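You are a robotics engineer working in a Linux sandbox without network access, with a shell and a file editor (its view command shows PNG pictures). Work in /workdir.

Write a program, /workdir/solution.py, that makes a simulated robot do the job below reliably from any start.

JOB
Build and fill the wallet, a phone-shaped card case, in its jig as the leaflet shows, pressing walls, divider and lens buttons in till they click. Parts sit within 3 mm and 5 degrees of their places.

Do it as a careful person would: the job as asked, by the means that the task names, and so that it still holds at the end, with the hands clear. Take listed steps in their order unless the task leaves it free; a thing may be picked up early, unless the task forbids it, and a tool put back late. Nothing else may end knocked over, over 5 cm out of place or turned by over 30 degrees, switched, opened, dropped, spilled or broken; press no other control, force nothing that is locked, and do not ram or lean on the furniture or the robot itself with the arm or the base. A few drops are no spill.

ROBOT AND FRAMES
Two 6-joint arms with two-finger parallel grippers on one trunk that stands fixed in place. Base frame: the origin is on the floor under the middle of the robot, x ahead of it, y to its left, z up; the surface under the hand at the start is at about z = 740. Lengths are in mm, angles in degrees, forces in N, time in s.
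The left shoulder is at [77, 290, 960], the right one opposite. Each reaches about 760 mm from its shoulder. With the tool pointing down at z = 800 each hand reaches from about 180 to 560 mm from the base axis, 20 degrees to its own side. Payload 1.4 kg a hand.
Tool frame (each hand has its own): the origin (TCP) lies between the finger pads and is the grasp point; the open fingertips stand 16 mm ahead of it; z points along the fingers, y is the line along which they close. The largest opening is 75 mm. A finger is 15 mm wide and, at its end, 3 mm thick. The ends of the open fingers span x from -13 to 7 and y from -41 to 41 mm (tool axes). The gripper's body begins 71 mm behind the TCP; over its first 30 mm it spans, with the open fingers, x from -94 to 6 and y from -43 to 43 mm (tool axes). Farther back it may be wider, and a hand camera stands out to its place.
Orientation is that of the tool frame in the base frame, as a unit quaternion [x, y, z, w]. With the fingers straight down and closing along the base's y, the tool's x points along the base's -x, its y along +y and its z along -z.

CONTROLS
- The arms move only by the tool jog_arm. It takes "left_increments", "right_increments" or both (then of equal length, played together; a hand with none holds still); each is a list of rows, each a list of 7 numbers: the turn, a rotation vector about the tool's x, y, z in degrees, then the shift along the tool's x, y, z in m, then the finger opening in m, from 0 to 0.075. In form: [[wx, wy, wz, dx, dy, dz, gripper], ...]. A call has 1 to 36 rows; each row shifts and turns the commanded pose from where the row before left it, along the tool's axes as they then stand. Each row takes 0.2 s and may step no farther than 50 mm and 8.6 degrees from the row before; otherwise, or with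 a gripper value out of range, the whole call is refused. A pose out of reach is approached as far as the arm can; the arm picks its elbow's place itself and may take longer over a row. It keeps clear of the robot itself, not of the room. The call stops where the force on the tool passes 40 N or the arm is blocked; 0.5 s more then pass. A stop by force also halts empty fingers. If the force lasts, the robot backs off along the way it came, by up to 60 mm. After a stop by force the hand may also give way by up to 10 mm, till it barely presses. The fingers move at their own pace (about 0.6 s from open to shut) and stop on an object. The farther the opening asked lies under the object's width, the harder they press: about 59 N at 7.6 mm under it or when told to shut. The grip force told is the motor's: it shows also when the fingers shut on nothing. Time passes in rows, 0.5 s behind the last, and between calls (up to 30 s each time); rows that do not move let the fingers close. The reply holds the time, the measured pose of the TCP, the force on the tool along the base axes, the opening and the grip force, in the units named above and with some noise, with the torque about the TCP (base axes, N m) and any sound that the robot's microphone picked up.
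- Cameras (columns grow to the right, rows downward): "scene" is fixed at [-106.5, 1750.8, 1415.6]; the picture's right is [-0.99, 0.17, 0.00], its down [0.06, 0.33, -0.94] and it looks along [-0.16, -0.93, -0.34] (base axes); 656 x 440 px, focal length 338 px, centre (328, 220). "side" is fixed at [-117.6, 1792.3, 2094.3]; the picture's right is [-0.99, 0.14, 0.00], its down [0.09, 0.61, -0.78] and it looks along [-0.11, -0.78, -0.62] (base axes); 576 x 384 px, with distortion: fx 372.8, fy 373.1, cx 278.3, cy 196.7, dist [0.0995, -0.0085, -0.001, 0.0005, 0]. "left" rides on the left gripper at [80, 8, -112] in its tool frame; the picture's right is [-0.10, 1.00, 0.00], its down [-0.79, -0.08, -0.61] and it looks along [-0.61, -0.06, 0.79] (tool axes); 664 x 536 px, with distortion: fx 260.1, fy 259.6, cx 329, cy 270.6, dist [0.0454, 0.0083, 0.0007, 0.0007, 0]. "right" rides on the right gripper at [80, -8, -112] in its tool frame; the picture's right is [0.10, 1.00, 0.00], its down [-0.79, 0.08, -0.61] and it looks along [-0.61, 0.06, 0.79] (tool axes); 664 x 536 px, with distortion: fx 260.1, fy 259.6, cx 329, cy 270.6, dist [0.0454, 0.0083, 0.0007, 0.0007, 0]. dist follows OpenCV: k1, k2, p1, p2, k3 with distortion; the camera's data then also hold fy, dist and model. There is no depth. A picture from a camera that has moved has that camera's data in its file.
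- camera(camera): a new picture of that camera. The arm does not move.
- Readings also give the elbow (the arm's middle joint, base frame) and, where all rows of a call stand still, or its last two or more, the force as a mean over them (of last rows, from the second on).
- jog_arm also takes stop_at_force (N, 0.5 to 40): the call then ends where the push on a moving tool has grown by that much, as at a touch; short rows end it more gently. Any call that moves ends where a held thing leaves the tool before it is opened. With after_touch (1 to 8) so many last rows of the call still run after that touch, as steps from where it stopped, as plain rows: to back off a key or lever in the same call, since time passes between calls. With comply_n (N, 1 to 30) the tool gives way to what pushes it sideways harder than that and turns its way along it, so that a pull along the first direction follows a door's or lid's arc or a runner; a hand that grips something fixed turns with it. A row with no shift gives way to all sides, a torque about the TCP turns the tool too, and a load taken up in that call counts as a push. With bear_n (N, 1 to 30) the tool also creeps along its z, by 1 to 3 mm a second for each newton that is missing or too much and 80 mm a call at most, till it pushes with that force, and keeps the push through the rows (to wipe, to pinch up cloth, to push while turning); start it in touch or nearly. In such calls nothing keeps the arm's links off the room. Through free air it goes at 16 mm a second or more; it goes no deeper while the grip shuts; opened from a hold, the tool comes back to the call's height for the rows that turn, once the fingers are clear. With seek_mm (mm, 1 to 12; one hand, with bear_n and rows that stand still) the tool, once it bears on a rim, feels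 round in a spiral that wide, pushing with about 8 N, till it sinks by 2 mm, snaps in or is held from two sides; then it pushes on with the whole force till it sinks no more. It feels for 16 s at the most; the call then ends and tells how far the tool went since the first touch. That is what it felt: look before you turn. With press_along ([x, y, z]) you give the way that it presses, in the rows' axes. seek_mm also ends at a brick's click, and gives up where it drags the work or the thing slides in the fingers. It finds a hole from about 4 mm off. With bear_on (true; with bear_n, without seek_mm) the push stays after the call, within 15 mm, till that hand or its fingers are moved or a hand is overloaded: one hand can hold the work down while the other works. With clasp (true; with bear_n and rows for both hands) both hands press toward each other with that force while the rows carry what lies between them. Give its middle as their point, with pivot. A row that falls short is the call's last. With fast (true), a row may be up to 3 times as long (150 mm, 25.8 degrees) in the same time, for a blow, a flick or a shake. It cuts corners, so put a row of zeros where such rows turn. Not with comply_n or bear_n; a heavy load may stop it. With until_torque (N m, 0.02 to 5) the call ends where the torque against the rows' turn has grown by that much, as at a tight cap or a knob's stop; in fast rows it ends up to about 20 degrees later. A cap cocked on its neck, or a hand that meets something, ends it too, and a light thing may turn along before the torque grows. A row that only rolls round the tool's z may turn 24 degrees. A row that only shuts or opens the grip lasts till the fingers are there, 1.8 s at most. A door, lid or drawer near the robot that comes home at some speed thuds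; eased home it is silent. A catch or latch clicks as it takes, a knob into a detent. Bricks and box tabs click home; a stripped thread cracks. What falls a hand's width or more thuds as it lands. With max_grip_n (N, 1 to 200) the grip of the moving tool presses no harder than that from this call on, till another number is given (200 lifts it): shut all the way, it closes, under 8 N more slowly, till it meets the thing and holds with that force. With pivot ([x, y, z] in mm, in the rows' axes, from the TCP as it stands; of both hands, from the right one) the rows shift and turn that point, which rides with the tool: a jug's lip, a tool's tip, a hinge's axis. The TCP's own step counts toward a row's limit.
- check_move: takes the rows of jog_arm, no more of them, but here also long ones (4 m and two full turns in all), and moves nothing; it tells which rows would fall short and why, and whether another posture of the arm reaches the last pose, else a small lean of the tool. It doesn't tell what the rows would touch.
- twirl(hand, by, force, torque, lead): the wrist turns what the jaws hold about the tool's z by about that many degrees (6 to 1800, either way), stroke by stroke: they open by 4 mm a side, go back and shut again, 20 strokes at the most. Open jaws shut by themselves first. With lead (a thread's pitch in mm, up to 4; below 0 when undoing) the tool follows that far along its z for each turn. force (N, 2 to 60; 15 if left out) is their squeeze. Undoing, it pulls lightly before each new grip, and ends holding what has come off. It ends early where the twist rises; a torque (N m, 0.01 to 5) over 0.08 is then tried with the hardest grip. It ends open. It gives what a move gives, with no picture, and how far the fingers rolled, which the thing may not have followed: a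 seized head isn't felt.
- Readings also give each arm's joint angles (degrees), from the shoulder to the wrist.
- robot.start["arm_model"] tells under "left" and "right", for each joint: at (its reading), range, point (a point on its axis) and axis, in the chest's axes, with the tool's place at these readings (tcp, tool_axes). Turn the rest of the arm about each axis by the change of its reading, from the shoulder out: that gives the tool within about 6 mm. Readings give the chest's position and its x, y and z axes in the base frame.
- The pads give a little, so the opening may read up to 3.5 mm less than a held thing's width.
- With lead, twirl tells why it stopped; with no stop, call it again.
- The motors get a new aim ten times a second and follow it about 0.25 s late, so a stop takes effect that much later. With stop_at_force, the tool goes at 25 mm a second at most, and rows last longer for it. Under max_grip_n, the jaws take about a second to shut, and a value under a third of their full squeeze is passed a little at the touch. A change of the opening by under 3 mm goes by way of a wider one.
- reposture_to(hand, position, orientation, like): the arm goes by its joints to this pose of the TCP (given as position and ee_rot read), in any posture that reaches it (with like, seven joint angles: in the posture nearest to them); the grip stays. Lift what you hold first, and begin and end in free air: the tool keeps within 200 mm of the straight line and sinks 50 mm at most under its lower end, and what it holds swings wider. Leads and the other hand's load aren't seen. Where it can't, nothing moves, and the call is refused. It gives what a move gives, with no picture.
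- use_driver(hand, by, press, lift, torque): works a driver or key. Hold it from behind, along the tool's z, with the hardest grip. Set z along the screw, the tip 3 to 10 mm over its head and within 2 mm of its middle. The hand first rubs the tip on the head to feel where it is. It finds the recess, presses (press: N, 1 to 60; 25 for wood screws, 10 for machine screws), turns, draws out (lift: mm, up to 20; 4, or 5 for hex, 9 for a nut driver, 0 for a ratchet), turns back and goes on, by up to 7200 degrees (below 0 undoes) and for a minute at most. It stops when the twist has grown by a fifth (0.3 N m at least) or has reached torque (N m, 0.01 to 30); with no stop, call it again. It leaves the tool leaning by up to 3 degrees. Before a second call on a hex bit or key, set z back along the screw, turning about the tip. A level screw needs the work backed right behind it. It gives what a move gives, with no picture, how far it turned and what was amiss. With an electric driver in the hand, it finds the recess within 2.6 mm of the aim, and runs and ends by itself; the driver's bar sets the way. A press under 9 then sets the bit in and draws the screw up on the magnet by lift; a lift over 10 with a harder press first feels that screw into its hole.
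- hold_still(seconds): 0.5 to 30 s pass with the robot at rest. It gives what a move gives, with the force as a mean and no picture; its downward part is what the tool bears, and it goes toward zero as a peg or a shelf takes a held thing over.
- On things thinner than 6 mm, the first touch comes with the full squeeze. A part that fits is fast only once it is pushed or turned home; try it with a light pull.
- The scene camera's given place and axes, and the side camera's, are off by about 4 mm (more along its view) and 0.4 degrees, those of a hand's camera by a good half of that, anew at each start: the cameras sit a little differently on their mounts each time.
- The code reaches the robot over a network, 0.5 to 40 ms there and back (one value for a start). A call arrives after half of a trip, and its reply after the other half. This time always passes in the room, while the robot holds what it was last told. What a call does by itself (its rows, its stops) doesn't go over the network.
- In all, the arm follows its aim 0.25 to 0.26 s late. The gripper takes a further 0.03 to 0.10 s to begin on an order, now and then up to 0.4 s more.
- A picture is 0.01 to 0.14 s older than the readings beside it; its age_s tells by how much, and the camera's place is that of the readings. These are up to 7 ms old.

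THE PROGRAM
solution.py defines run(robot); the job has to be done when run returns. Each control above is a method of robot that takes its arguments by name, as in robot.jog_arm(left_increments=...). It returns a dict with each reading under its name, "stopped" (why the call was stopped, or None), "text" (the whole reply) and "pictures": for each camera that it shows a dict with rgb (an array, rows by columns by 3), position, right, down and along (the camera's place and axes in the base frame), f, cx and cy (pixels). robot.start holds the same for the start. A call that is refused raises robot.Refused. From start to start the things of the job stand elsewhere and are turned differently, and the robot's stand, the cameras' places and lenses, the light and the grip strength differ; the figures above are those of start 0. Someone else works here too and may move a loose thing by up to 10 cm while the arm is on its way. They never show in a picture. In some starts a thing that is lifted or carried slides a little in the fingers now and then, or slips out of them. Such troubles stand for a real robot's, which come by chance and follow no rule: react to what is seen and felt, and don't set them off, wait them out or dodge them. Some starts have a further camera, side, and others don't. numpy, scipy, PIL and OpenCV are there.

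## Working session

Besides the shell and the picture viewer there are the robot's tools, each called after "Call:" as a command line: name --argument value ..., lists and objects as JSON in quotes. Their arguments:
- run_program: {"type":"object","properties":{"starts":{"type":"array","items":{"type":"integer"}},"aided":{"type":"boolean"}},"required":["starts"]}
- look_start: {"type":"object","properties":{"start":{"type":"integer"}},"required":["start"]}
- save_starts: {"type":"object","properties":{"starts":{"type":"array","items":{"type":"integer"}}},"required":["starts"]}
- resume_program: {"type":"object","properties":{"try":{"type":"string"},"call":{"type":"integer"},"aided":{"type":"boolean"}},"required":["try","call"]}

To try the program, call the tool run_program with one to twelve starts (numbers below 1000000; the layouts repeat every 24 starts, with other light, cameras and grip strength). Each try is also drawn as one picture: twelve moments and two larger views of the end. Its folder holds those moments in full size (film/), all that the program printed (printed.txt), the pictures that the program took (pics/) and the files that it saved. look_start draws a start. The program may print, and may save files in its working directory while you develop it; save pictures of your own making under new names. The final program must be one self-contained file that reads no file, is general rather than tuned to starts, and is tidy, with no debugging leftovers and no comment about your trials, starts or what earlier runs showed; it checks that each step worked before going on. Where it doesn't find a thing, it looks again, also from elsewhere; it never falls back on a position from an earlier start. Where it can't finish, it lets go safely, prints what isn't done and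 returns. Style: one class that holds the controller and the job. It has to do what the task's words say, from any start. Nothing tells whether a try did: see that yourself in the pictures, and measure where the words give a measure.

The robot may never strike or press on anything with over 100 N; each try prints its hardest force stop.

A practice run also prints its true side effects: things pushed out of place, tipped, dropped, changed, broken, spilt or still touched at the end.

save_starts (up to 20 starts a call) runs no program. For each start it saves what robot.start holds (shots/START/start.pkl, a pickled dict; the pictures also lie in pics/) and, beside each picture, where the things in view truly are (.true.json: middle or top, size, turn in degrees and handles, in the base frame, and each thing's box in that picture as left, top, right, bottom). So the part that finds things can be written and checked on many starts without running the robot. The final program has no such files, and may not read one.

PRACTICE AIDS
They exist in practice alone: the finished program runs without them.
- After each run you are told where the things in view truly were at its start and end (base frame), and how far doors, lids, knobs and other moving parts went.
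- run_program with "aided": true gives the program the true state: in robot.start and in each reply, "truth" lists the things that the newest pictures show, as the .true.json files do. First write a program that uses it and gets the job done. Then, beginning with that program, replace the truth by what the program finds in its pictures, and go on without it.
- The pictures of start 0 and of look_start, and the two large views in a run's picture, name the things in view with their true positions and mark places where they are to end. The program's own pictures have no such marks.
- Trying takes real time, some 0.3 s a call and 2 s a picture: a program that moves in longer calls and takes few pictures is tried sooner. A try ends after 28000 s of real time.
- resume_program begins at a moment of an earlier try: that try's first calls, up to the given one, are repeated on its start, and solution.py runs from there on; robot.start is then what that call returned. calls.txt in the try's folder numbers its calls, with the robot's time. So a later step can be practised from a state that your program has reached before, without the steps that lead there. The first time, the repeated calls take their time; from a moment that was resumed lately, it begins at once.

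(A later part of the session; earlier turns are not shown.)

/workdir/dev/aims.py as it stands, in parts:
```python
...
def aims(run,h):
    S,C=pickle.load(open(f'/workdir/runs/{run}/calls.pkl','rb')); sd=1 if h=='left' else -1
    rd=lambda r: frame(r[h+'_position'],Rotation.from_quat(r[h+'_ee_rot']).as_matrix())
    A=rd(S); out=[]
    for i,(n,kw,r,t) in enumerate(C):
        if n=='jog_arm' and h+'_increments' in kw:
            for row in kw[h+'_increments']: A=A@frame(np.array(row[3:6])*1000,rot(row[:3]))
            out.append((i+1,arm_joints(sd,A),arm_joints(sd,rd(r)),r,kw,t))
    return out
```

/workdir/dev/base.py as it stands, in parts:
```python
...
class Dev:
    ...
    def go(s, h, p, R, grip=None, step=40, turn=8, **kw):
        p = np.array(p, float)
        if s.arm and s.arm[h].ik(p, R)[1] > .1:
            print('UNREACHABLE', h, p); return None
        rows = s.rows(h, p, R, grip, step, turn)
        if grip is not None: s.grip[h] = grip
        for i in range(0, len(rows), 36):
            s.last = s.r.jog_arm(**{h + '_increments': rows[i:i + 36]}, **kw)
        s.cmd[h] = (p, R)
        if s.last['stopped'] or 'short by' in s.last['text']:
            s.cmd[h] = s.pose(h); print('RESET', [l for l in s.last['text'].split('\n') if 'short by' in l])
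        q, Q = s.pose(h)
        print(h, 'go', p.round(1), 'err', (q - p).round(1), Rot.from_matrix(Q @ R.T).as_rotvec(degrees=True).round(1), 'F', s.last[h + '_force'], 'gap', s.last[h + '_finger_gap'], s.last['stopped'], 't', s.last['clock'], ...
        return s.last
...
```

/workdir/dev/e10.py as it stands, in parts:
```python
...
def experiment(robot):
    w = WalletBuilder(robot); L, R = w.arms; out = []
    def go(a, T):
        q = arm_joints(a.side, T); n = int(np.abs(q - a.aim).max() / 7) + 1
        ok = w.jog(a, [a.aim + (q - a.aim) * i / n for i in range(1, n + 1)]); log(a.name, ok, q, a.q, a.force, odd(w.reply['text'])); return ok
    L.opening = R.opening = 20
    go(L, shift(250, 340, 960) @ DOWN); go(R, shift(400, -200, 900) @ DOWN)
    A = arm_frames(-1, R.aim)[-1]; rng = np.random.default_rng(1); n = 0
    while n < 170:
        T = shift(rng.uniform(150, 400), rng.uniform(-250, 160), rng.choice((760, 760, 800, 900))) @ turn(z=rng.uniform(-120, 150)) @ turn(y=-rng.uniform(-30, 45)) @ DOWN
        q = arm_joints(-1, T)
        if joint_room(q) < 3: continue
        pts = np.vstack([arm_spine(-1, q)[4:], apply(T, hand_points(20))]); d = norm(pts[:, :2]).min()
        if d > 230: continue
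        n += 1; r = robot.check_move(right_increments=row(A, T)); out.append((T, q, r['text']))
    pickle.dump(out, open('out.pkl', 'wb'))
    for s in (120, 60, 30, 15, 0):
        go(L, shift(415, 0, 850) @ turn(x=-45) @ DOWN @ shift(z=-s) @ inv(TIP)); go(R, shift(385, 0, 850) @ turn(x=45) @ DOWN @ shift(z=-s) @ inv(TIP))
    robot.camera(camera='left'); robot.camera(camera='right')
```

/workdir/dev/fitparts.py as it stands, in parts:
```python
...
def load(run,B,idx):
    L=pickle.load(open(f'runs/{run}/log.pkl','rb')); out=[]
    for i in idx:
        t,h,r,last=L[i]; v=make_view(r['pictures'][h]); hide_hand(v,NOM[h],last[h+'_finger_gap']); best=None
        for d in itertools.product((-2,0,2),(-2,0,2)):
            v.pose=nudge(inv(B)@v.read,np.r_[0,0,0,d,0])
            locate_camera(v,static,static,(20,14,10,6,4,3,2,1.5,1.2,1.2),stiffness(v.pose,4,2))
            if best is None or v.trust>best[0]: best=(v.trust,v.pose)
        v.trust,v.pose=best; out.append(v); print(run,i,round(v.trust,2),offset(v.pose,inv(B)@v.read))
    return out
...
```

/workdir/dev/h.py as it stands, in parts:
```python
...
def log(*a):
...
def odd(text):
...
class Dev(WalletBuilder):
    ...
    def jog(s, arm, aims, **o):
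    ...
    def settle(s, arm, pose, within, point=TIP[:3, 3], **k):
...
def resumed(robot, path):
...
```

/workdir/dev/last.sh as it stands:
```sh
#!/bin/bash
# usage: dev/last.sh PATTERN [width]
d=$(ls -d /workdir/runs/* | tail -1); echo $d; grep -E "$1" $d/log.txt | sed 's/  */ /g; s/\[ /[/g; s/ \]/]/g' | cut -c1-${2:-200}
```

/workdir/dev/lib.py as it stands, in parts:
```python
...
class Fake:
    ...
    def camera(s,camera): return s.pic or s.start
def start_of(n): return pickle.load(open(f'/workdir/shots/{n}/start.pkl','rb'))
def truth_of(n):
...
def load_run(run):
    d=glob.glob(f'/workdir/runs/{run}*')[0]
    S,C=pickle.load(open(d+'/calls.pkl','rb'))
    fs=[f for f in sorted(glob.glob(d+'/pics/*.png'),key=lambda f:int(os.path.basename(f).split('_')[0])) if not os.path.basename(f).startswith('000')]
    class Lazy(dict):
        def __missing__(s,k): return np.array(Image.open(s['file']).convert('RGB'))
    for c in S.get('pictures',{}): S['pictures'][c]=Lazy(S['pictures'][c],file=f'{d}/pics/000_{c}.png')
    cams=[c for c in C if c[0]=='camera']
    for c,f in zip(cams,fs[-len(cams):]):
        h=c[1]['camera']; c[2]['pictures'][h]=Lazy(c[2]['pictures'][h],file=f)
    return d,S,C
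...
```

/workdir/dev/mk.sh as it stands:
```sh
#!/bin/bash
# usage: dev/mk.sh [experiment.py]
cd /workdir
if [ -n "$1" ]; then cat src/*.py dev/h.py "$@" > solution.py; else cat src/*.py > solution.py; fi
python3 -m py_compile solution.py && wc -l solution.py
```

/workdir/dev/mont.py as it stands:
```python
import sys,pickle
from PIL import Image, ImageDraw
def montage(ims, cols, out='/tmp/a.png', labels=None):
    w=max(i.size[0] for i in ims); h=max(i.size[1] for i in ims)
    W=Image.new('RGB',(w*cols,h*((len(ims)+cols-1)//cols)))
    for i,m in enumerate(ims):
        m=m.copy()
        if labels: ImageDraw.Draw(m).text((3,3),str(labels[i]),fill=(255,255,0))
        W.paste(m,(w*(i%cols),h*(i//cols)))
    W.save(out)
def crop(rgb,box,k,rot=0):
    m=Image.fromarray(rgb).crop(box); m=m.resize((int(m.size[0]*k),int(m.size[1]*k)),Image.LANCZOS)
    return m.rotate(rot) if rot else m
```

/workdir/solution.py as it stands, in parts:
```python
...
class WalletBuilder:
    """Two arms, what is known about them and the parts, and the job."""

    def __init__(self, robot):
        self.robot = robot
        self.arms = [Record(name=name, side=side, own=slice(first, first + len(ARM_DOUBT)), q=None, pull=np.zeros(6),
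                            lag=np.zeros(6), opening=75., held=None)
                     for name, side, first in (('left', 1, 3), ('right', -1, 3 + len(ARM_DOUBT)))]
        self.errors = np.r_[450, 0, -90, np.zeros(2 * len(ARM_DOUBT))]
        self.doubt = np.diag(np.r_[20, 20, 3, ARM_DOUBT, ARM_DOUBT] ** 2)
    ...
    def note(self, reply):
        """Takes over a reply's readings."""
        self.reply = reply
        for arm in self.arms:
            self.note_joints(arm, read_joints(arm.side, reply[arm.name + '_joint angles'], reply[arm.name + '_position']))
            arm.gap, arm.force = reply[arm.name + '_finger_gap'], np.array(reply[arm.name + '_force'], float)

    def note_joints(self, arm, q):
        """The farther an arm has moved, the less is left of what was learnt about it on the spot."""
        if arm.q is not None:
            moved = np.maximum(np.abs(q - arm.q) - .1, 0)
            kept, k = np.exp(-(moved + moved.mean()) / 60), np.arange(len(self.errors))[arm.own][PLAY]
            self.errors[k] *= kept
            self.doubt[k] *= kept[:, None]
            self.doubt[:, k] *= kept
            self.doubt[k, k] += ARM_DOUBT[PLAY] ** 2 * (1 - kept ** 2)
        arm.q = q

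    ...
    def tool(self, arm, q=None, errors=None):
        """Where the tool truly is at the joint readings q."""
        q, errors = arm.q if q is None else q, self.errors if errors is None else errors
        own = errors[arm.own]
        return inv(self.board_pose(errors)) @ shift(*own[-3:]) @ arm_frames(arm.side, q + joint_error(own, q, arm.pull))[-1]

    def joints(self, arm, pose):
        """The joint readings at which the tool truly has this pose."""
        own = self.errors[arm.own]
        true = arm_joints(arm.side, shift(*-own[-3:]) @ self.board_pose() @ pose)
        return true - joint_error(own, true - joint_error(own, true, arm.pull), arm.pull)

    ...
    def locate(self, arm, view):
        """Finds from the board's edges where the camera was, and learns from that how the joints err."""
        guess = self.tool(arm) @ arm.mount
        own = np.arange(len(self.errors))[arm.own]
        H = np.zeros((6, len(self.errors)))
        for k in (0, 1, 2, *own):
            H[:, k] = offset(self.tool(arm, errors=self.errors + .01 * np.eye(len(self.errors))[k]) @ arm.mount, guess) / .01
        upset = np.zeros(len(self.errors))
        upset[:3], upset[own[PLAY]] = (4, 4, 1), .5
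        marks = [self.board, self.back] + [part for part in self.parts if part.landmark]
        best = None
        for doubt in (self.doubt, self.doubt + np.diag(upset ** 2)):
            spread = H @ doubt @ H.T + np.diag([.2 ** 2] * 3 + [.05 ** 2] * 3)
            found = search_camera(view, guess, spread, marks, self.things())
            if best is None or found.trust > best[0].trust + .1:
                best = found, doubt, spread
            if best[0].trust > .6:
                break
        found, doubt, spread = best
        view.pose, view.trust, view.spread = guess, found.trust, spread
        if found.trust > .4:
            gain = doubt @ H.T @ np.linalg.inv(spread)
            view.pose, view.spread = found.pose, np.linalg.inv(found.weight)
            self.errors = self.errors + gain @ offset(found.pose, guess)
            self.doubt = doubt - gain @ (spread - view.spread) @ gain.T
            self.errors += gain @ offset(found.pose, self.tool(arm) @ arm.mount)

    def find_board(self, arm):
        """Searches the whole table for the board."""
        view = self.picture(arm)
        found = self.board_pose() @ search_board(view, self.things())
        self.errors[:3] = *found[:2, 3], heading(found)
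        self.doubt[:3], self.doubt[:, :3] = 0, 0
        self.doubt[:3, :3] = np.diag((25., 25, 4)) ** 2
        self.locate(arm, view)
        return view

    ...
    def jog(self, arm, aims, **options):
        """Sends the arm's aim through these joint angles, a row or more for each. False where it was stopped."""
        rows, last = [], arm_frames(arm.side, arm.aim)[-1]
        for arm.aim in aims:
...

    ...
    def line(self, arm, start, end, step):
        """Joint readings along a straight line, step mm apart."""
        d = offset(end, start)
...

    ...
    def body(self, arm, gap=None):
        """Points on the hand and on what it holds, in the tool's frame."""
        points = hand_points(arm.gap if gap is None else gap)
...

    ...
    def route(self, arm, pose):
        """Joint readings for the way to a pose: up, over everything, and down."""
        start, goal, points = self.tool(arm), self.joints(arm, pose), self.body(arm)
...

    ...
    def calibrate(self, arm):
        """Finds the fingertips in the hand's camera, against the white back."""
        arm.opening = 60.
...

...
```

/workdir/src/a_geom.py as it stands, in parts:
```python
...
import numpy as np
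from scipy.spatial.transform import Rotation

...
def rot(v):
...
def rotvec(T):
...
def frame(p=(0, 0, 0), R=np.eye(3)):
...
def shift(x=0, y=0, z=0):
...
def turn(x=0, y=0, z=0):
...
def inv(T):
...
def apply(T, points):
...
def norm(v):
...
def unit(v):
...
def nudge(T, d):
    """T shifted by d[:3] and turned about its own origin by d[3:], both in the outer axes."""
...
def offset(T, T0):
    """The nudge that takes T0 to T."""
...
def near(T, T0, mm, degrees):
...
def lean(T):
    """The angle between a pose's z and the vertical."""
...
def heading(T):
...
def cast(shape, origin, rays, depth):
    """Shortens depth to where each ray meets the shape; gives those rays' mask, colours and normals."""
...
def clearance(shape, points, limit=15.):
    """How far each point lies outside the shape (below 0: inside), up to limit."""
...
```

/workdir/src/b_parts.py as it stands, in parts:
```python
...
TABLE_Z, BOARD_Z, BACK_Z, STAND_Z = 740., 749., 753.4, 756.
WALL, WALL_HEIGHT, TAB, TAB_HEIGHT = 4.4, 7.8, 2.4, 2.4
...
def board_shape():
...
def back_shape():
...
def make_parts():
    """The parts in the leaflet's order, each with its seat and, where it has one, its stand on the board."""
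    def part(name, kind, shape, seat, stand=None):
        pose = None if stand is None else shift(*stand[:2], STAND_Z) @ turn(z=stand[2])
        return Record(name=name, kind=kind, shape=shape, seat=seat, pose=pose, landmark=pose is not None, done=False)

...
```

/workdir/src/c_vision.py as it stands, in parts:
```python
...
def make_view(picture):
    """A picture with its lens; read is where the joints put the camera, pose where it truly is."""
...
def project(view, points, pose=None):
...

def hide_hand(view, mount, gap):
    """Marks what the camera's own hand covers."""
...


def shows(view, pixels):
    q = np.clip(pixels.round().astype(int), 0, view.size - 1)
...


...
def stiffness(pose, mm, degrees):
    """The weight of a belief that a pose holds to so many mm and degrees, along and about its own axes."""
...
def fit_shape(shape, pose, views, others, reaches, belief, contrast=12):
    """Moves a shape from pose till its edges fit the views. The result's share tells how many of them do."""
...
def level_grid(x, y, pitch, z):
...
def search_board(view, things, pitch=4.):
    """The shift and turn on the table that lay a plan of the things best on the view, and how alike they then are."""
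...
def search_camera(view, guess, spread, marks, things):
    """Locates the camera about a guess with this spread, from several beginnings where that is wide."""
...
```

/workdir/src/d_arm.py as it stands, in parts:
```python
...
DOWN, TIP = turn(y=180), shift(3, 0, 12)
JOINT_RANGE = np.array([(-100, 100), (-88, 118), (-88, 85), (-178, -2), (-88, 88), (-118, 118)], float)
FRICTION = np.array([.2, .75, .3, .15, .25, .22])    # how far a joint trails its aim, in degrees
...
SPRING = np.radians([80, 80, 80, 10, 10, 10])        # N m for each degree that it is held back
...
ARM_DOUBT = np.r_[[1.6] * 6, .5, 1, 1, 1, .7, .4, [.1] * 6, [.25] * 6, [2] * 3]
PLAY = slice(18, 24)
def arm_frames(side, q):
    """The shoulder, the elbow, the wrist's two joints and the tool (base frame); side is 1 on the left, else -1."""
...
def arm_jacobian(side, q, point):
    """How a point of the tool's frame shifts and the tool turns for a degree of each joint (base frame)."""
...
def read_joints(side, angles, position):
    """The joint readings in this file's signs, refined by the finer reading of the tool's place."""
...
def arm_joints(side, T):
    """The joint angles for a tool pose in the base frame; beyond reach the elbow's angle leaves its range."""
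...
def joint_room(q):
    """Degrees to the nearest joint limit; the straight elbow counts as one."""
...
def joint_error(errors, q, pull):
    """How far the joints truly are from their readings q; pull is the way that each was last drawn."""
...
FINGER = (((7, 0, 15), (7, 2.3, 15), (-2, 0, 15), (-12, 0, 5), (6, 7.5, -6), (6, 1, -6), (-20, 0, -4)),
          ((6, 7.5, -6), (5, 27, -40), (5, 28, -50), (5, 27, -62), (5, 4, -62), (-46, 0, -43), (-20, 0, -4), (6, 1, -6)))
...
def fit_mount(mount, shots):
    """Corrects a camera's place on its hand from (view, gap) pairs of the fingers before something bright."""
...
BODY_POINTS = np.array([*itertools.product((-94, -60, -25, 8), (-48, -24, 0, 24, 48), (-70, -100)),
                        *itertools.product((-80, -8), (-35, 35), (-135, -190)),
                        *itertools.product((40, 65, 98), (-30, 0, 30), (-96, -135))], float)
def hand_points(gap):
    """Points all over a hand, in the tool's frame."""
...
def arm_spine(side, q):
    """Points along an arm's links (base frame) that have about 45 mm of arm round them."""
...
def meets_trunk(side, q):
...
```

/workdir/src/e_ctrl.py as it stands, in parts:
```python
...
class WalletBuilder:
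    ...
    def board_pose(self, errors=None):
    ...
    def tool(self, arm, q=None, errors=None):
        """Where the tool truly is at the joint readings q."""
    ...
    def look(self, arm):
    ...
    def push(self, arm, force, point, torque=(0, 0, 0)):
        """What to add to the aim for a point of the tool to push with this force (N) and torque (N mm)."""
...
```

```bash
cd /workdir
cat > dev/e12.py <<'E'
def rel(w, a):
    return offset(inv(a.held.seat) @ w.tool(a) @ a.hold, np.eye(4))
def experiment(robot):
    w = resumed(robot, '013_start3/k4'); a = w.arms[0]; part = a.held; S = part.seat
    a.hold = inv(w.tool(a)) @ shift(z=2.3) @ w.tool(a) @ a.hold @ shift(x=.9); P = a.hold[:3, 3]
    def say(tag, look=False):
        if look: w.look(a)
        log('>>', tag, 'L' if look else ' ', rel(w, a), 'Fz', a.force[2], odd(w.reply['text']) or '')
    F = 1.5
    for pitch, x, y in [(3, -1.5, y) for y in (-2, -1.3, -.7, 0, .7, 1.3, 2)] + [(0, 0, y) for y in (-1, -.5, 0, .5, 1)]:
        d = np.kron(np.eye(2), w.board_pose()[:3, :3].T) @ arm_jacobian(a.side, a.q, P)[:, 1]
        at = nudge(S @ shift(x, y, 2.8) @ turn(y=pitch), d * 3.5 / d[2]) @ inv(a.hold)
        w.settle(a, at, np.array((.8, .8, 1, 1, 1, .5)), P, tries=2); w.look(a); base = a.aim
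        now = w.tool(a) @ a.hold; s = (S[2, 3] + 2.4 + pitch * .19 - now[2, 3]) / d[2]
        log('>> pitch', pitch, 'predicted', offset(inv(S) @ nudge(now, d * s), np.eye(4)))
        e = np.eye(6)[1]; low = base + e * (s + .75)
        w.jog(a, [base + e * .75, base + e * (.75 + s / 2), low, low + w.push(a, (0, 0, -F / 2), P), low + w.push(a, (0, 0, -F), P)]); say('   landed', True)
        w.jog(a, [base - e * 1.2] * 2)
E
dev/mk.sh dev/e12.py
```

```text
1040 solution.py
```

Call:
resume_program --try "013_start3" --call 38

```text
start 3: the program ran to its end; ended at 155 s after 69 calls; force stops 0; side effects: wl divider is still touched; picture: runs/016_start3/film.png
truly, at the start (base frame, mm): sim pocket insert middle [459.0, -45.0, 759.0], turned 0.0 degrees; red sim card middle [287.0, 10.0, 756.0], turned -90.0 degrees; green sim card middle [287.0, -45.0, 756.0], turned -90.0 degrees; orange eject pin middle [287.0, -103.0, 757.0], turned -90.0 degrees; yellow travel card middle [283.0, -295.0, 756.0], turned -90.0 degrees; purple travel card middle [363.0, -295.0, 756.0], turned -90.0 degrees; blue wallet cover middle [455.0, -248.0, 761.0], turned -90.0 degrees; long wall strip middle [229.0, 49.0, 751.0], turned -175.0 degrees; long wall strip middle [407.0, 278.0, 751.0], turned -54.0 degrees; white end wall middle [465.0, 31.0, 753.0], turned -130.0 degrees; grey end wall middle [229.0, -92.0, 748.0], turned -51.0 degrees; divider strip middle [479.0, 261.0, 753.0], turned 159.0 degrees; black lens button middle [217.0, -207.0, 745.0], turned 160.0 degrees; black lens button middle [347.0, -410.0, 745.0], turned -74.0 degrees; slotted wallet back middle [375.0, -45.0, 751.0], turned -90.0 degrees; wallet parts board middle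 [375.0, -45.0, 748.0], turned -90.0 degrees
truly, at the end (base frame, mm): sim pocket insert middle [459.0, -45.0, 759.0], turned 0.0 degrees; red sim card middle [287.0, 10.0, 756.0], turned -90.0 degrees; green sim card middle [287.0, -45.0, 756.0], turned -90.0 degrees; orange eject pin middle [287.0, -103.0, 757.0], turned -90.0 degrees; yellow travel card middle [283.0, -295.0, 756.0], turned -90.0 degrees; purple travel card middle [363.0, -295.0, 756.0], turned -90.0 degrees; blue wallet cover middle [455.0, -248.0, 761.0], turned -90.0 degrees; long wall strip middle [229.0, 49.0, 751.0], turned -175.0 degrees; long wall strip middle [407.0, 278.0, 751.0], turned -54.0 degrees; white end wall middle [465.0, 31.0, 753.0], turned -130.0 degrees; grey end wall middle [229.0, -92.0, 748.0], turned -50.0 degrees; divider strip middle [375.0, -76.0, 758.0], turned 90.0 degrees; black lens button middle [217.0, -207.0, 745.0], turned 160.0 degrees; black lens button middle [347.0, -410.0, 745.0], turned -74.0 degrees; wallet parts board middle [375.0, -45.0, 748.0], turned -90.0 degrees; slotted wallet back middle [375.0, -45.0, 753.0], turned -90.0 degrees
calls 69 real 120 s in calls 112 s
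```

```bash
cd /workdir && dev/last.sh '^>>|TRUE|Error'
```

```text
/workdir/runs/016_start3
>> pitch 3 predicted [-2.06 -2.26 2.97 -0.1 3.09 -0.07]
>> landed L [-1.62 -2.9 2.63 -0.15 3.04 -0.12] Fz 2.7 
>> pitch 3 predicted [-2.01 -2.02 2.97 -0.13 2.92 0.]
>> landed L [-1.72 -2.36 2.52 -0.18 2.85 0.06] Fz 2.6 
>> pitch 3 predicted [-0.75 -1.25 2.97 -0.28 2.74 -0.33]
>> landed L [-0.57 -0.21 1.6 0.05 2.72 -0.18] Fz 1.8 
>> pitch 3 predicted [-0.44 -0.3 2.97 0.06 2.96 0.03]
>> landed L [-0.54 0.02 1.63 0.07 2.98 0.04] Fz 2.1 
>> pitch 3 predicted [-1.88 -0.31 2.97 -0.14 2.88 0.01]
>> landed L [-2.39 -0.12 1.71 -0.08 3.04 0.04] Fz 3.8 
>> pitch 3 predicted [-1.61 2.31 2.97 0.5 3.08 0.13]
>> landed L [-1.43 2.1 2.37 0.43 3.07 0.12] Fz 2.9 
>> pitch 3 predicted [-1.83 1.65 2.97 -0.08 3.1 0.13]
>> landed L [-0.25 0.25 1.6 -0.36 2.7 0.06] Fz 1.8 
>> pitch 0 predicted [1.29 -2.19 2.4 -0.24 -0.51 -0.02]
>> landed L [-0.2 0.12 0.47 0.19 -0.04 0.07] Fz 2.8 ['heard: snap']
>> pitch 0 predicted [0.33 -0.87 2.4 0.1 -0.17 0.04]
>> landed L [0.19 -0.08 5.04 0.3 0.02 0.06] Fz 0.7 
>> pitch 0 predicted [1.76 0.65 2.4 -0.15 -0.26 -0.29]
>> landed L [1.05 0.86 3.11 0.04 0.13 -0.19] Fz 3.8 
>> pitch 0 predicted [-0.11 1.18 2.4 0.15 0.04 0.06]
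>> landed L [-0.19 1.58 2.85 0.28 0.15 0.04] Fz 3.1 
>> pitch 0 predicted [-0.11 1.48 2.4 0.1 0.06 -0.02]
>> landed L [0.42 0.1 1.15 0.02 -0. -0.04] Fz -1.1 
```

```bash
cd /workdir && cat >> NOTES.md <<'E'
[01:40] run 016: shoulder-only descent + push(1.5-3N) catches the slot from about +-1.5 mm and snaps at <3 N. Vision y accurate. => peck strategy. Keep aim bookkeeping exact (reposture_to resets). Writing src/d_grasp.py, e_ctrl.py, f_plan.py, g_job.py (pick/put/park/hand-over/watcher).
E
cat > src/d_grasp.py <<'E'


# ---------------------------------------------------------------- grasps

SAFE_Z = 795.

# For each kind of part: the grip in N; how high over its seat it first meets the rim; the push that takes it in;
# how well it is lined up (mm along and across, degrees); and how well it must sit in the end (mm, degrees).
HANDLING = {kind: Record(grip=grip, lead=lead, push=push, aim=np.array(aim), fit=fit, clicks=kind in ('strip', 'end', 'lens'))
            for kind, grip, lead, push, aim, fit in (
                ('insert', 25, 2.6, 2.5, (.7, .7, .7), (1.8, 2.5)), ('pin', 15, 1.3, .7, (.55, .55, 1.5), (1.6, 3.5)),
                ('sim', 12, 1.3, .7, (.55, .55, 1.2), (1.6, 3)), ('strip', 50, 2.4, 3, (.8, .7, .5), (2.2, 3.5)),
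                ('end', 50, 2.4, 3, (.8, .7, .8), (2.2, 3.5)), ('card', 15, 4.5, 0, (1.1, .9, 1), (2.3, 3.5)),
                ('cover', 45, 0, 1, (.9, .9, .6), (2, 2)), ('lens', 30, 4, 3, (.7, .7, 10), (2.2, 4.5)))}


def spins(part):
    """The turns that leave a part as it was."""
    return [turn(z=angle) for angle in range(0, 360, {'strip': 180, 'lens': 15}.get(part.kind, 360))]


def pinches(part):
    """Where the fingertips may hold a part, as (grip, width, cost). The grip is a frame at the fingers' ends, with
    y along their closing and z back toward the hand."""
    under = -1 if part.on_stand else .1
    if part.kind == 'insert':
        found = [(shift(0, y, 3.3) @ turn(z=90), 36.1, abs(y) / 8) for y in (-16, -8, 0, 8)] + [(shift(-2, 0, 3.3), 58.1, .5)]
    elif part.kind == 'pin':
        found = [(shift(z=.3), 10, 0)]
    elif part.kind == 'sim':
        found = [(shift(z=under), 15, 0), (shift(0, .5, under) @ turn(z=90), 25, .5)]
    elif part.kind == 'card':
        found = [(shift(x, 0, under), 54, abs(x) / 8) for x in (-15, 0, 15)]
    elif part.kind == 'cover':
        found = [(shift(56, 0, 5) @ turn(z=90), 26, 0), (shift(56, 0, 5), 54, 1)]
    elif part.kind == 'lens':
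        found = [(shift(z=2), 16.9, 0)]
    else:
        half, inner = part.shape.hi[0], 14.3 if 'grey' in part.name else WALL / 2
        found = [(shift(x, (inner - WALL / 2) / 2, z), inner + WALL / 2, (x / 14) ** 2 + z / 2)
                 for x in np.arange(-40, 41, 8) if abs(x) < half - 12 for z in (2.4, 4)]
        if part.kind == 'strip':
            top = part.shape.hi[2]
            found += [(shift(x, 0, top / 2) @ turn(x=90) @ shift(z=.7 - WALL / 2), top, abs(x) / 30)
                      for x in ((-48, -14, 14, 48) if half > 50 else (-24, -18, 18, 24))]
    both_ways = part.kind not in ('strip', 'lens')
    return [(grip @ turn(z=flip), width, cost) for grip, width, cost in found
            for flip in (0, 180) if not flip or both_ways or abs(grip[2, 2]) < .5]


def leaning(tilt):
    """The tool's pose in a grip; tilt leans the hand toward its camera."""
    lift = 4 * (np.cos(np.radians(tilt)) + abs(np.sin(np.radians(tilt)))) if abs(tilt) < 50 else 2
    return shift(z=lift) @ turn(y=-tilt) @ DOWN @ inv(TIP)


def grasps(part):
    """All ways to hold a part; hold is its pose in the tool's frame."""
    tilts = np.arange(-90, 91, 7.5) if part.kind == 'lens' else np.arange(-37.5, 46, 7.5)
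    return [Record(grip=grip, hand=leaning(tilt), hold=inv(grip @ leaning(tilt)), width=width, cost=cost)
            for grip, width, cost in pinches(part) for tilt in tilts]


def twists(part):
    """How far the fingers may be askew on a loose part, which then turns to fit them, and the cost of that."""
    turns = [(0, 0)]
    if part.kind in ('strip', 'end') and not part.done:
        turns += [(-12, 0), (12, 0), (-24, 0), (24, 0), (0, -15), (0, 15), (-15, -15), (-15, 15), (15, -15), (15, 15)]
    return [(turn(x=roll) @ turn(z=yaw), (roll / 10) ** 2 + (yaw / 6) ** 2) for roll, yaw in turns]


def awkward(pose):
    """How unwelcome a tool pose's lean is."""
    tilt, roll = np.degrees(np.arcsin(np.clip((-pose[2, 0], pose[2, 1]), -1, 1)))
    return np.inf if pose[2, 2] > -.55 else (tilt / 20) ** 2 + (roll / 15) ** 2


def middle(part):
    return apply(part.pose, (part.shape.lo + part.shape.hi) / 2)


def misplaced(part, goal):
    """The nudge, in the goal's axes, from there to the part; a turn that leaves it as it was doesn't count."""
    d = min((offset(inv(goal) @ part.pose @ spin, np.eye(4)) for spin in spins(part)), key=lambda d: abs(d[5]))
    return d * (1, 1, 1, 1, 1, part.kind != 'lens')


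def heights(points, things):
    """The height of the topmost surface at these places."""
    above = np.array((0, 0, 1e6))
    rays = unit(np.c_[points[:, :2], np.full(len(points), BOARD_Z)] - above)
    depth = np.full(len(rays), 1e7)
    for thing in things:
        cast(thing.shape, apply(inv(thing.pose), above), rays @ thing.pose[:3, :3], depth)
    return np.maximum(above[2] + depth * rays[:, 2], TABLE_Z)


def resting(shape, pose, things, freedom=(.5, .5)):
    """The pose let down on the things below it; it may tip about its level x and y by freedom radians."""
    centre = (shape.lo + shape.hi) / 2
    for _ in range(2):
        points, mid = apply(pose, shape.points), apply(pose, centre)
        axes = rot((0, 0, np.degrees(np.arctan2(pose[1, 0], pose[0, 0]))))
        x, y, _ = ((points - mid) @ axes).T
        best = linprog((1, 0, 0), -np.c_[np.ones(len(x)), y, -x], points[:, 2] - heights(points, things),
                       bounds=[(None, None)] + [(-f / 2, f / 2) for f in freedom]).x
        pose = nudge(pose @ shift(*centre), np.r_[0, 0, best[0], axes @ np.degrees((*best[1:], 0))]) @ shift(*-centre)
    return pose


def apart(a, b):
    """The least distance between two sets of points."""
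    return cdist(a, b).min()
E
python3 - <<'E'
p='/workdir/src/a_geom.py'; s=open(p).read()
s=s.replace("from scipy.spatial.transform import Rotation","from scipy.optimize import linprog\nfrom scipy.spatial.distance import cdist\nfrom scipy.spatial.transform import Rotation")
open(p,'w').write(s)
p='/workdir/src/b_parts.py'; s=open(p).read()
s=s.replace("return Record(name=name, kind=kind, shape=shape, seat=seat, pose=pose, landmark=pose is not None, done=False)",
"return Record(name=name, kind=kind, shape=shape, seat=seat, pose=pose, on_stand=bool(stand), landmark=bool(stand),\n                      views=[], done=False)")
open(p,'w').write(s)
p='/workdir/src/c_vision.py'; s=open(p).read()
a=s.index('def hide_hand'); b=s.index('def shows')
s=s[:a]+'''def hide_hand(view, camera, gap, own):
    """Marks what a hand covers; camera is the view's pose in that hand's frame."""
    hulls = [(np.array(hull) + (0, gap / 2, 0)) * (1, side, 1) for side, hull in itertools.product((-1, 1), FINGER)]
    if own:
        view.hidden[int(project(view, np.array((6., 0, -56)), camera)[1]):] = 1
    else:
        hulls += [BODY_POINTS[:48], BODY_POINTS[48:]]
    for hull in hulls:
        hull = hull[apply(inv(camera), hull)[:, 2] > 15]
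        if len(hull) > 2:
            outline = cv2.convexHull(project(view, hull, camera).round().astype(np.int32))
            cv2.fillConvexPoly(view.hidden, outline, 1)
            cv2.polylines(view.hidden, [outline], True, 1, 4 if own else 7)


'''+s[b:]
open(p,'w').write(s)
E
cat > src/e_ctrl.py <<'E'


# ---------------------------------------------------------------- the controller

class WalletBuilder:
    """Two arms, what is known about them and the parts, and the job."""

    def __init__(self, robot):
        self.robot, self.clicks = robot, 0
        self.arms = [Record(name=name, side=side, own=slice(first, first + len(ARM_DOUBT)), q=None, pull=np.zeros(6),
                            lag=np.zeros(6), opening=75., held=None, aim_known=False)
                     for name, side, first in (('left', 1, 3), ('right', -1, 3 + len(ARM_DOUBT)))]
        self.errors = np.r_[450, 0, -90, np.zeros(2 * len(ARM_DOUBT))]
        self.doubt = np.diag(np.r_[20, 20, 3, ARM_DOUBT, ARM_DOUBT] ** 2)
        self.note(robot.start)
        for arm in self.arms:
            arm.aim, read = arm.q, make_view(robot.start['pictures'][arm.name]).read
            arm.mount = arm.given_mount = inv(arm_frames(arm.side, arm.q)[-1]) @ read
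        self.board, self.back = Record(shape=board_shape(), pose=np.eye(4)), Record(shape=back_shape(), pose=np.eye(4))
        self.parts, self.scenery = make_parts(), []

    # ------------------------------------------------------------ where the hands are

    def note(self, reply):
        """Takes over a reply's readings."""
        self.reply = reply
        self.clicks += any(line.startswith('heard') and ('snap' in line or 'click' in line)
                           for line in reply.get('text', '').splitlines())
        for arm in self.arms:
            self.note_joints(arm, read_joints(arm.side, reply[arm.name + '_joint angles'], reply[arm.name + '_position']))
            arm.gap, arm.force = reply[arm.name + '_finger_gap'], np.array(reply[arm.name + '_force'], float)
        self.carry()

    def note_joints(self, arm, q):
        """The farther an arm has moved, the less is left of what was learnt about it on the spot."""
        if arm.q is not None:
            moved = np.maximum(np.abs(q - arm.q) - .1, 0)
            kept, k = np.exp(-(moved + moved.mean()) / 60), np.arange(len(self.errors))[arm.own][PLAY]
            self.errors[k] *= kept
            self.doubt[k] *= kept[:, None]
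            self.doubt[:, k] *= kept
            self.doubt[k, k] += ARM_DOUBT[PLAY] ** 2 * (1 - kept ** 2)
        arm.q = q

    def carry(self):
        for arm in self.arms:
            if arm.held:
                arm.held.pose = self.tool(arm) @ arm.hold

    def other(self, arm):
        return self.arms[arm is self.arms[0]]

    def board_pose(self, errors=None):
        x, y, angle = (self.errors if errors is None else errors)[:3]
        return frame((x, y, 0), rot((0, 0, angle)))

    def tool(self, arm, q=None, errors=None):
        """Where the tool truly is at the joint readings q."""
        q, errors = arm.q if q is None else q, self.errors if errors is None else errors
        own = errors[arm.own]
        return inv(self.board_pose(errors)) @ shift(*own[-3:]) @ arm_frames(arm.side, q + joint_error(own, q, arm.pull))[-1]

    def joints(self, arm, pose):
        """The joint readings at which the tool truly has this pose."""
        own = self.errors[arm.own]
        true = arm_joints(arm.side, shift(*-own[-3:]) @ self.board_pose() @ pose)
        return true - joint_error(own, true - joint_error(own, true, arm.pull), arm.pull)

    def jacobian(self, arm, point):
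        return np.kron(np.eye(2), self.board_pose()[:3, :3].T) @ arm_jacobian(arm.side, arm.q, point)

    # ------------------------------------------------------------ looking

    def things(self, but=None):
        return [self.board, self.back] + [part for part in self.parts if part.pose is not None and part is not but]

    def picture(self, arm):
        view = make_view(self.robot.camera(camera=arm.name)['pictures'][arm.name])
        view.pose = self.tool(arm) @ arm.mount
        for hand in self.arms:
            hide_hand(view, inv(self.tool(hand)) @ view.pose, hand.gap, hand is arm)
        return view

    def look(self, arm):
        view = self.picture(arm)
        self.locate(arm, view)
        return view

    def locate(self, arm, view):
        """Finds from the board's edges where the camera was, and learns from that how the joints err."""
        guess = self.tool(arm) @ arm.mount
        own = np.arange(len(self.errors))[arm.own]
        H = np.zeros((6, len(self.errors)))
        for k in (0, 1, 2, *own):
            H[:, k] = offset(self.tool(arm, errors=self.errors + .01 * np.eye(len(self.errors))[k]) @ arm.mount, guess) / .01
        upset = np.zeros(len(self.errors))
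        upset[:3], upset[own[PLAY]] = (4, 4, 1), .5
        marks = [self.board, self.back] + [part for part in self.parts if part.landmark]
        best = None
        for doubt in (self.doubt, self.doubt + np.diag(upset ** 2)):
            spread = H @ doubt @ H.T + np.diag([.2 ** 2] * 3 + [.05 ** 2] * 3)
            found = search_camera(view, guess, spread, marks, self.things())
            if best is None or found.trust > best[0].trust + .1:
                best = found, doubt, spread
            if best[0].trust > .6:
                break
        found, doubt, spread = best
        view.pose, view.trust = guess, found.trust
        if found.trust > .4:
            gain = doubt @ H.T @ np.linalg.inv(spread)
            self.errors = self.errors + gain @ offset(found.pose, guess)
            self.doubt = doubt - gain @ (spread - np.linalg.inv(found.weight)) @ gain.T
            self.errors += gain @ offset(found.pose, self.tool(arm) @ arm.mount)
            view.pose = found.pose
            self.carry()

    def find_board(self, arm):
        """Searches the whole table for the board."""
        view = self.picture(arm)
        found = self.board_pose() @ search_board(view, self.things())
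        self.errors[:3] = *found[:2, 3], heading(found)
        self.doubt[:3], self.doubt[:, :3] = 0, 0
        self.doubt[:3, :3] = np.diag((25., 25, 4)) ** 2
        self.locate(arm, view)
        return view

    def calibrate(self, arm):
        """Finds the fingertips in the hand's camera, against the white back."""
        arm.opening = 60.
        self.rest(self.other(arm))
        self.travel(arm, shift(-12, -10, 805) @ turn(z=90) @ turn(y=-15) @ DOWN)
        shots = [(self.look(arm), arm.gap)]
        self.set_opening(arm, 10)
        shots.append((self.picture(arm), arm.gap))
        arm.mount, share = fit_mount(arm.given_mount, shots)
        self.locate(arm, shots[1][0])
        return share

    def inspect(self, point, distance, arms=None, sights=((0, 0, 1),), unlike=()):
        """Looks at a point from about this far and from one of the directions sights, but unlike the views given."""
        options = []
        for arm, angle, tilt, aside in itertools.product(arms or self.arms, range(-30, 211, 30), range(-15, 61, 15), (-.5, 0, .5)):
            spot = apply(arm.mount, distance * unit(np.array((aside, -.42, 1))))
            pose = shift(*point) @ turn(z=angle) @ turn(y=-tilt) @ DOWN @ shift(*-spot)
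            sight = unit((pose @ arm.mount)[:3, 3] - point)
            cost = 12 * (1 - (np.array(sights) @ sight).max()) + abs(aside) + np.abs(self.joints(arm, pose) - arm.q).max() / 100
            cost += sum(6 * max(0, 1 - norm(sight - unit(view.pose[:3, 3] - point)) / .6) for view in unlike)
            options.append((cost + self.strain(arm, pose), arm, pose))
        for cost, arm, pose in sorted(options, key=lambda option: option[0]):
            points, other = apply(pose, self.body(arm, 10)), self.other(arm)
            if cost == np.inf or points[:, 2].min() < 782 or self.room(points, self.scenery) < 15:
                continue
            if other.held and min(self.arms_apart(arm, q) for q in self.route(arm, pose)[::-2]) < 30:
                continue
            if not other.held:
                self.rest(other)
            arm.opening = 10.
            self.travel(arm, pose)
            return self.look(arm)
        return self.inspect(point, distance * 1.2, arms, sights, unlike) if distance < 450 else None

    def refit(self, part, views, belief, reaches=(5, 3.5, 2.5, 1.8, 1.3, 1.2)):
        """Fits a part to the views about its known pose."""
        return fit_shape(part.shape, part.pose, views, self.things(part), reaches, belief)

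    # ------------------------------------------------------------ moving

    def jog(self, arm, aims, **options):
        """Sends the arm's aim through these joint angles, a row or more for each. False where it was stopped."""
        rows, last = [], arm_frames(arm.side, arm.aim)[-1]
        for aim in aims:
            arm.aim = np.clip(aim, *JOINT_RANGE.T)
            pose = arm_frames(arm.side, arm.aim)[-1]
            step, last = inv(last) @ pose, pose
            spin, n = rotvec(step), int(max(norm(step[:3, 3]) / 45, norm(rotvec(step)) / 8)) + 1
            rows += [[*spin / n, *step[:3, 3] @ rot(spin * i / n) / n / 1000, arm.opening / 1000] for i in range(n)]
        for first in range(0, len(rows), 36):
            self.note(self.robot.jog_arm(**{arm.name + '_increments': np.array(rows[first:first + 36]).tolist()}, **options))
            if self.reply['stopped'] or 'short by' in self.reply['text']:
                arm.aim, arm.pull, arm.aim_known = arm.q, np.zeros(6), False
                return False
        return True

    def drive(self, arm, path):
        """Moves through joint readings in free air, leading each joint by the friction that holds it back."""
        q, aims = arm.q, [arm.aim]
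        for goal in path:
            moves = np.abs(goal - q) > .1
            q, arm.pull = np.where(moves, goal, q), np.where(moves, np.sign(goal - q), arm.pull)
            aims.append(np.where(moves, q + arm.pull * FRICTION + arm.lag, aims[-1]))
        return self.jog(arm, aims[1:] + aims[-1:])

    def line(self, arm, start, end, step):
        """Joint readings along a straight line, step mm apart."""
        d = offset(end, start)
        n = int(max(norm(d[:3]), 5 * norm(d[3:])) / step) + 1
        return [self.joints(arm, nudge(start, d * (i + 1) / n)) for i in range(n)]

    def glide(self, arm, pose, step=8.):
        return self.drive(arm, self.line(arm, self.tool(arm), pose, step))

    def route(self, arm, pose):
        """Joint readings for the way to a pose: up, over everything, and down."""
        start, goal, points = self.tool(arm), self.joints(arm, pose), self.body(arm)
        n = int(max(np.abs(goal - arm.q).max() / 7.5, norm(pose[:3, 3] - start[:3, 3]) / 40)) + 1
        over = [self.tool(arm, arm.q + (goal - arm.q) * i / n) for i in range(n + 1)]
        over = [shift(z=max(0, SAFE_Z - apply(T, points)[:, 2].min())) @ T for T in over]
        path = [self.joints(arm, T) for T in over]
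        for i, T in enumerate(over[1:-1], 1):
            while meets_trunk(arm.side, path[i]) and T[2, 3] < 900:
                T = shift(z=15) @ T
                path[i] = self.joints(arm, T)
        return self.line(arm, start, over[0], 15) + path + path[-1:] + self.line(arm, over[-1], pose, 15)

    def travel(self, arm, pose):
        if not arm.aim_known:
            self.fix_aim(arm)
        return self.drive(arm, self.route(arm, pose))

    def fix_aim(self, arm):
        """Steps are told from the last aim, which a stop leaves unknown; a move to a given pose sets it again."""
        low = apply(self.tool(arm), self.body(arm))[:, 2].min()
        if low < SAFE_Z:
            self.glide(arm, shift(z=SAFE_Z - low) @ self.tool(arm))
        pose = arm_frames(arm.side, arm.q)[-1]
        try:
            aim, arm.aim_known = arm.q, True
            self.note(self.robot.reposture_to(hand=arm.name, position=pose[:3, 3].tolist(),
                                              orientation=Rotation.from_matrix(pose[:3, :3]).as_quat().tolist(),
                                              like=list(self.reply[arm.name + '_joint angles'])))
            arm.aim = aim
        except self.robot.Refused:
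            arm.aim_known = False

    def rest(self, arm):
        pose = inv(self.board_pose()) @ shift(250, 340 * arm.side, 960) @ DOWN
        if not near(self.tool(arm), pose, 40, 20):
            self.travel(arm, pose)

    def rock(self, arm, pose, point):
        """Goes exactly to a pose nearby. The joints stick and slip, so they are rocked to rest, in the way that
        moves this point of the tool least."""
        signs = np.array(list(itertools.product((-1, 1), repeat=6)))
        sway = signs * (.3 * FRICTION + .25) @ self.jacobian(arm, point).T * (1, 1, 2, 1, 1, 1)
        swing, arm.pull = signs[norm(sway).argmin()] * (FRICTION + .25), np.zeros(6)
        goal = self.joints(arm, pose)
        rocking = [swing * size * (-1) ** (i // 2) for i, size in enumerate(np.linspace(1.4, .5, 8))]
        if self.jog(arm, [goal + arm.lag + d for d in rocking + [0]]):
            arm.lag = np.clip(arm.lag + .3 * np.clip(goal - arm.q, -.6, .6), -1.5, 1.5)

    def converge(self, arm, miss, pose, point, tries):
        """Rocks toward pose() till a picture confirms that miss() is under 1; it asks a little less with each try."""
        for attempt in range(tries):
            if miss() < 1 + attempt / tries / 2:
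                self.look(arm)
                if miss() < 1 + attempt / tries / 2:
                    return True
            self.rock(arm, pose(), point)
        self.look(arm)
        return miss() < 2

    def settle(self, arm, pose, within, tries=10):
        """Brings the fingertips to a pose, within so many mm along the board's axes and degrees about them."""
        return self.converge(arm, lambda: np.abs(offset(self.tool(arm) @ TIP, pose @ TIP) / within).max(),
                             lambda: pose, TIP[:3, 3], tries)

    def set_opening(self, arm, opening, **options):
        arm.opening = float(np.clip(opening, 0, 75))
        return self.jog(arm, [arm.aim], **options)

    def push(self, arm, newtons, point):
        """What to add to the aim for a point of the tool to press straight down with this force."""
        return -np.degrees(self.jacobian(arm, point)[2]) * newtons / 1000 / SPRING

    # ------------------------------------------------------------ keeping clear

    def body(self, arm, gap=None):
        """Points on the hand and on what it holds, in the tool's frame."""
        points = hand_points(arm.gap if gap is None else gap)
        return points if arm.held is None else np.vstack([points, apply(arm.hold, arm.held.shape.points[::6])])

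    def room(self, points, things):
        """How far these points stay from the table and from these things."""
        return min([points[:, 2].min() - TABLE_Z, 15.]
                   + [clearance(thing.shape, apply(inv(thing.pose), points)).min() for thing in things])

    def arms_apart(self, arm, q):
        """How far an arm at the joint readings q stays from the other one."""
        other, to_board = self.other(arm), inv(self.board_pose())
        hands = apply(self.tool(arm, q), hand_points(10)), apply(self.tool(other), self.body(other))
        links = apply(to_board, arm_spine(arm.side, q)), apply(to_board, arm_spine(other.side, other.q))
        return min(apart(*hands), apart(hands[0], links[1]) - 45, apart(links[0], hands[1]) - 45, apart(*links) - 90)

    def strain(self, arm, pose):
        """How unwelcome a tool pose is to the arm; infinite where it can't get there or 25 mm above."""
        low = self.joints(arm, pose)
        if joint_room(low) < 2.5:
            return np.inf
        room = min(joint_room(low), joint_room(self.joints(arm, shift(z=25) @ pose)))
        return np.inf if room < 2.5 or meets_trunk(arm.side, low) else 30 / room
E
cat > src/f_plan.py <<'E'

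    # ------------------------------------------------------------ choosing how to take a part

    def loose(self, but):
        return [part for part in self.things(but)[2:] if not (part.on_stand or part.done)]

    def crowding(self, part, pose, width, spares, swept=None):
        """What it costs that the hand comes down to this pose, the best opening for it, and the loose parts that are
        in the way of the hand or of the points swept."""
        loose, best = self.loose(part), (np.inf, width + spares[-1], [])
        fixed = [thing for thing in self.things(part) + self.scenery if not any(thing is other for other in loose)]
        for spare in spares:
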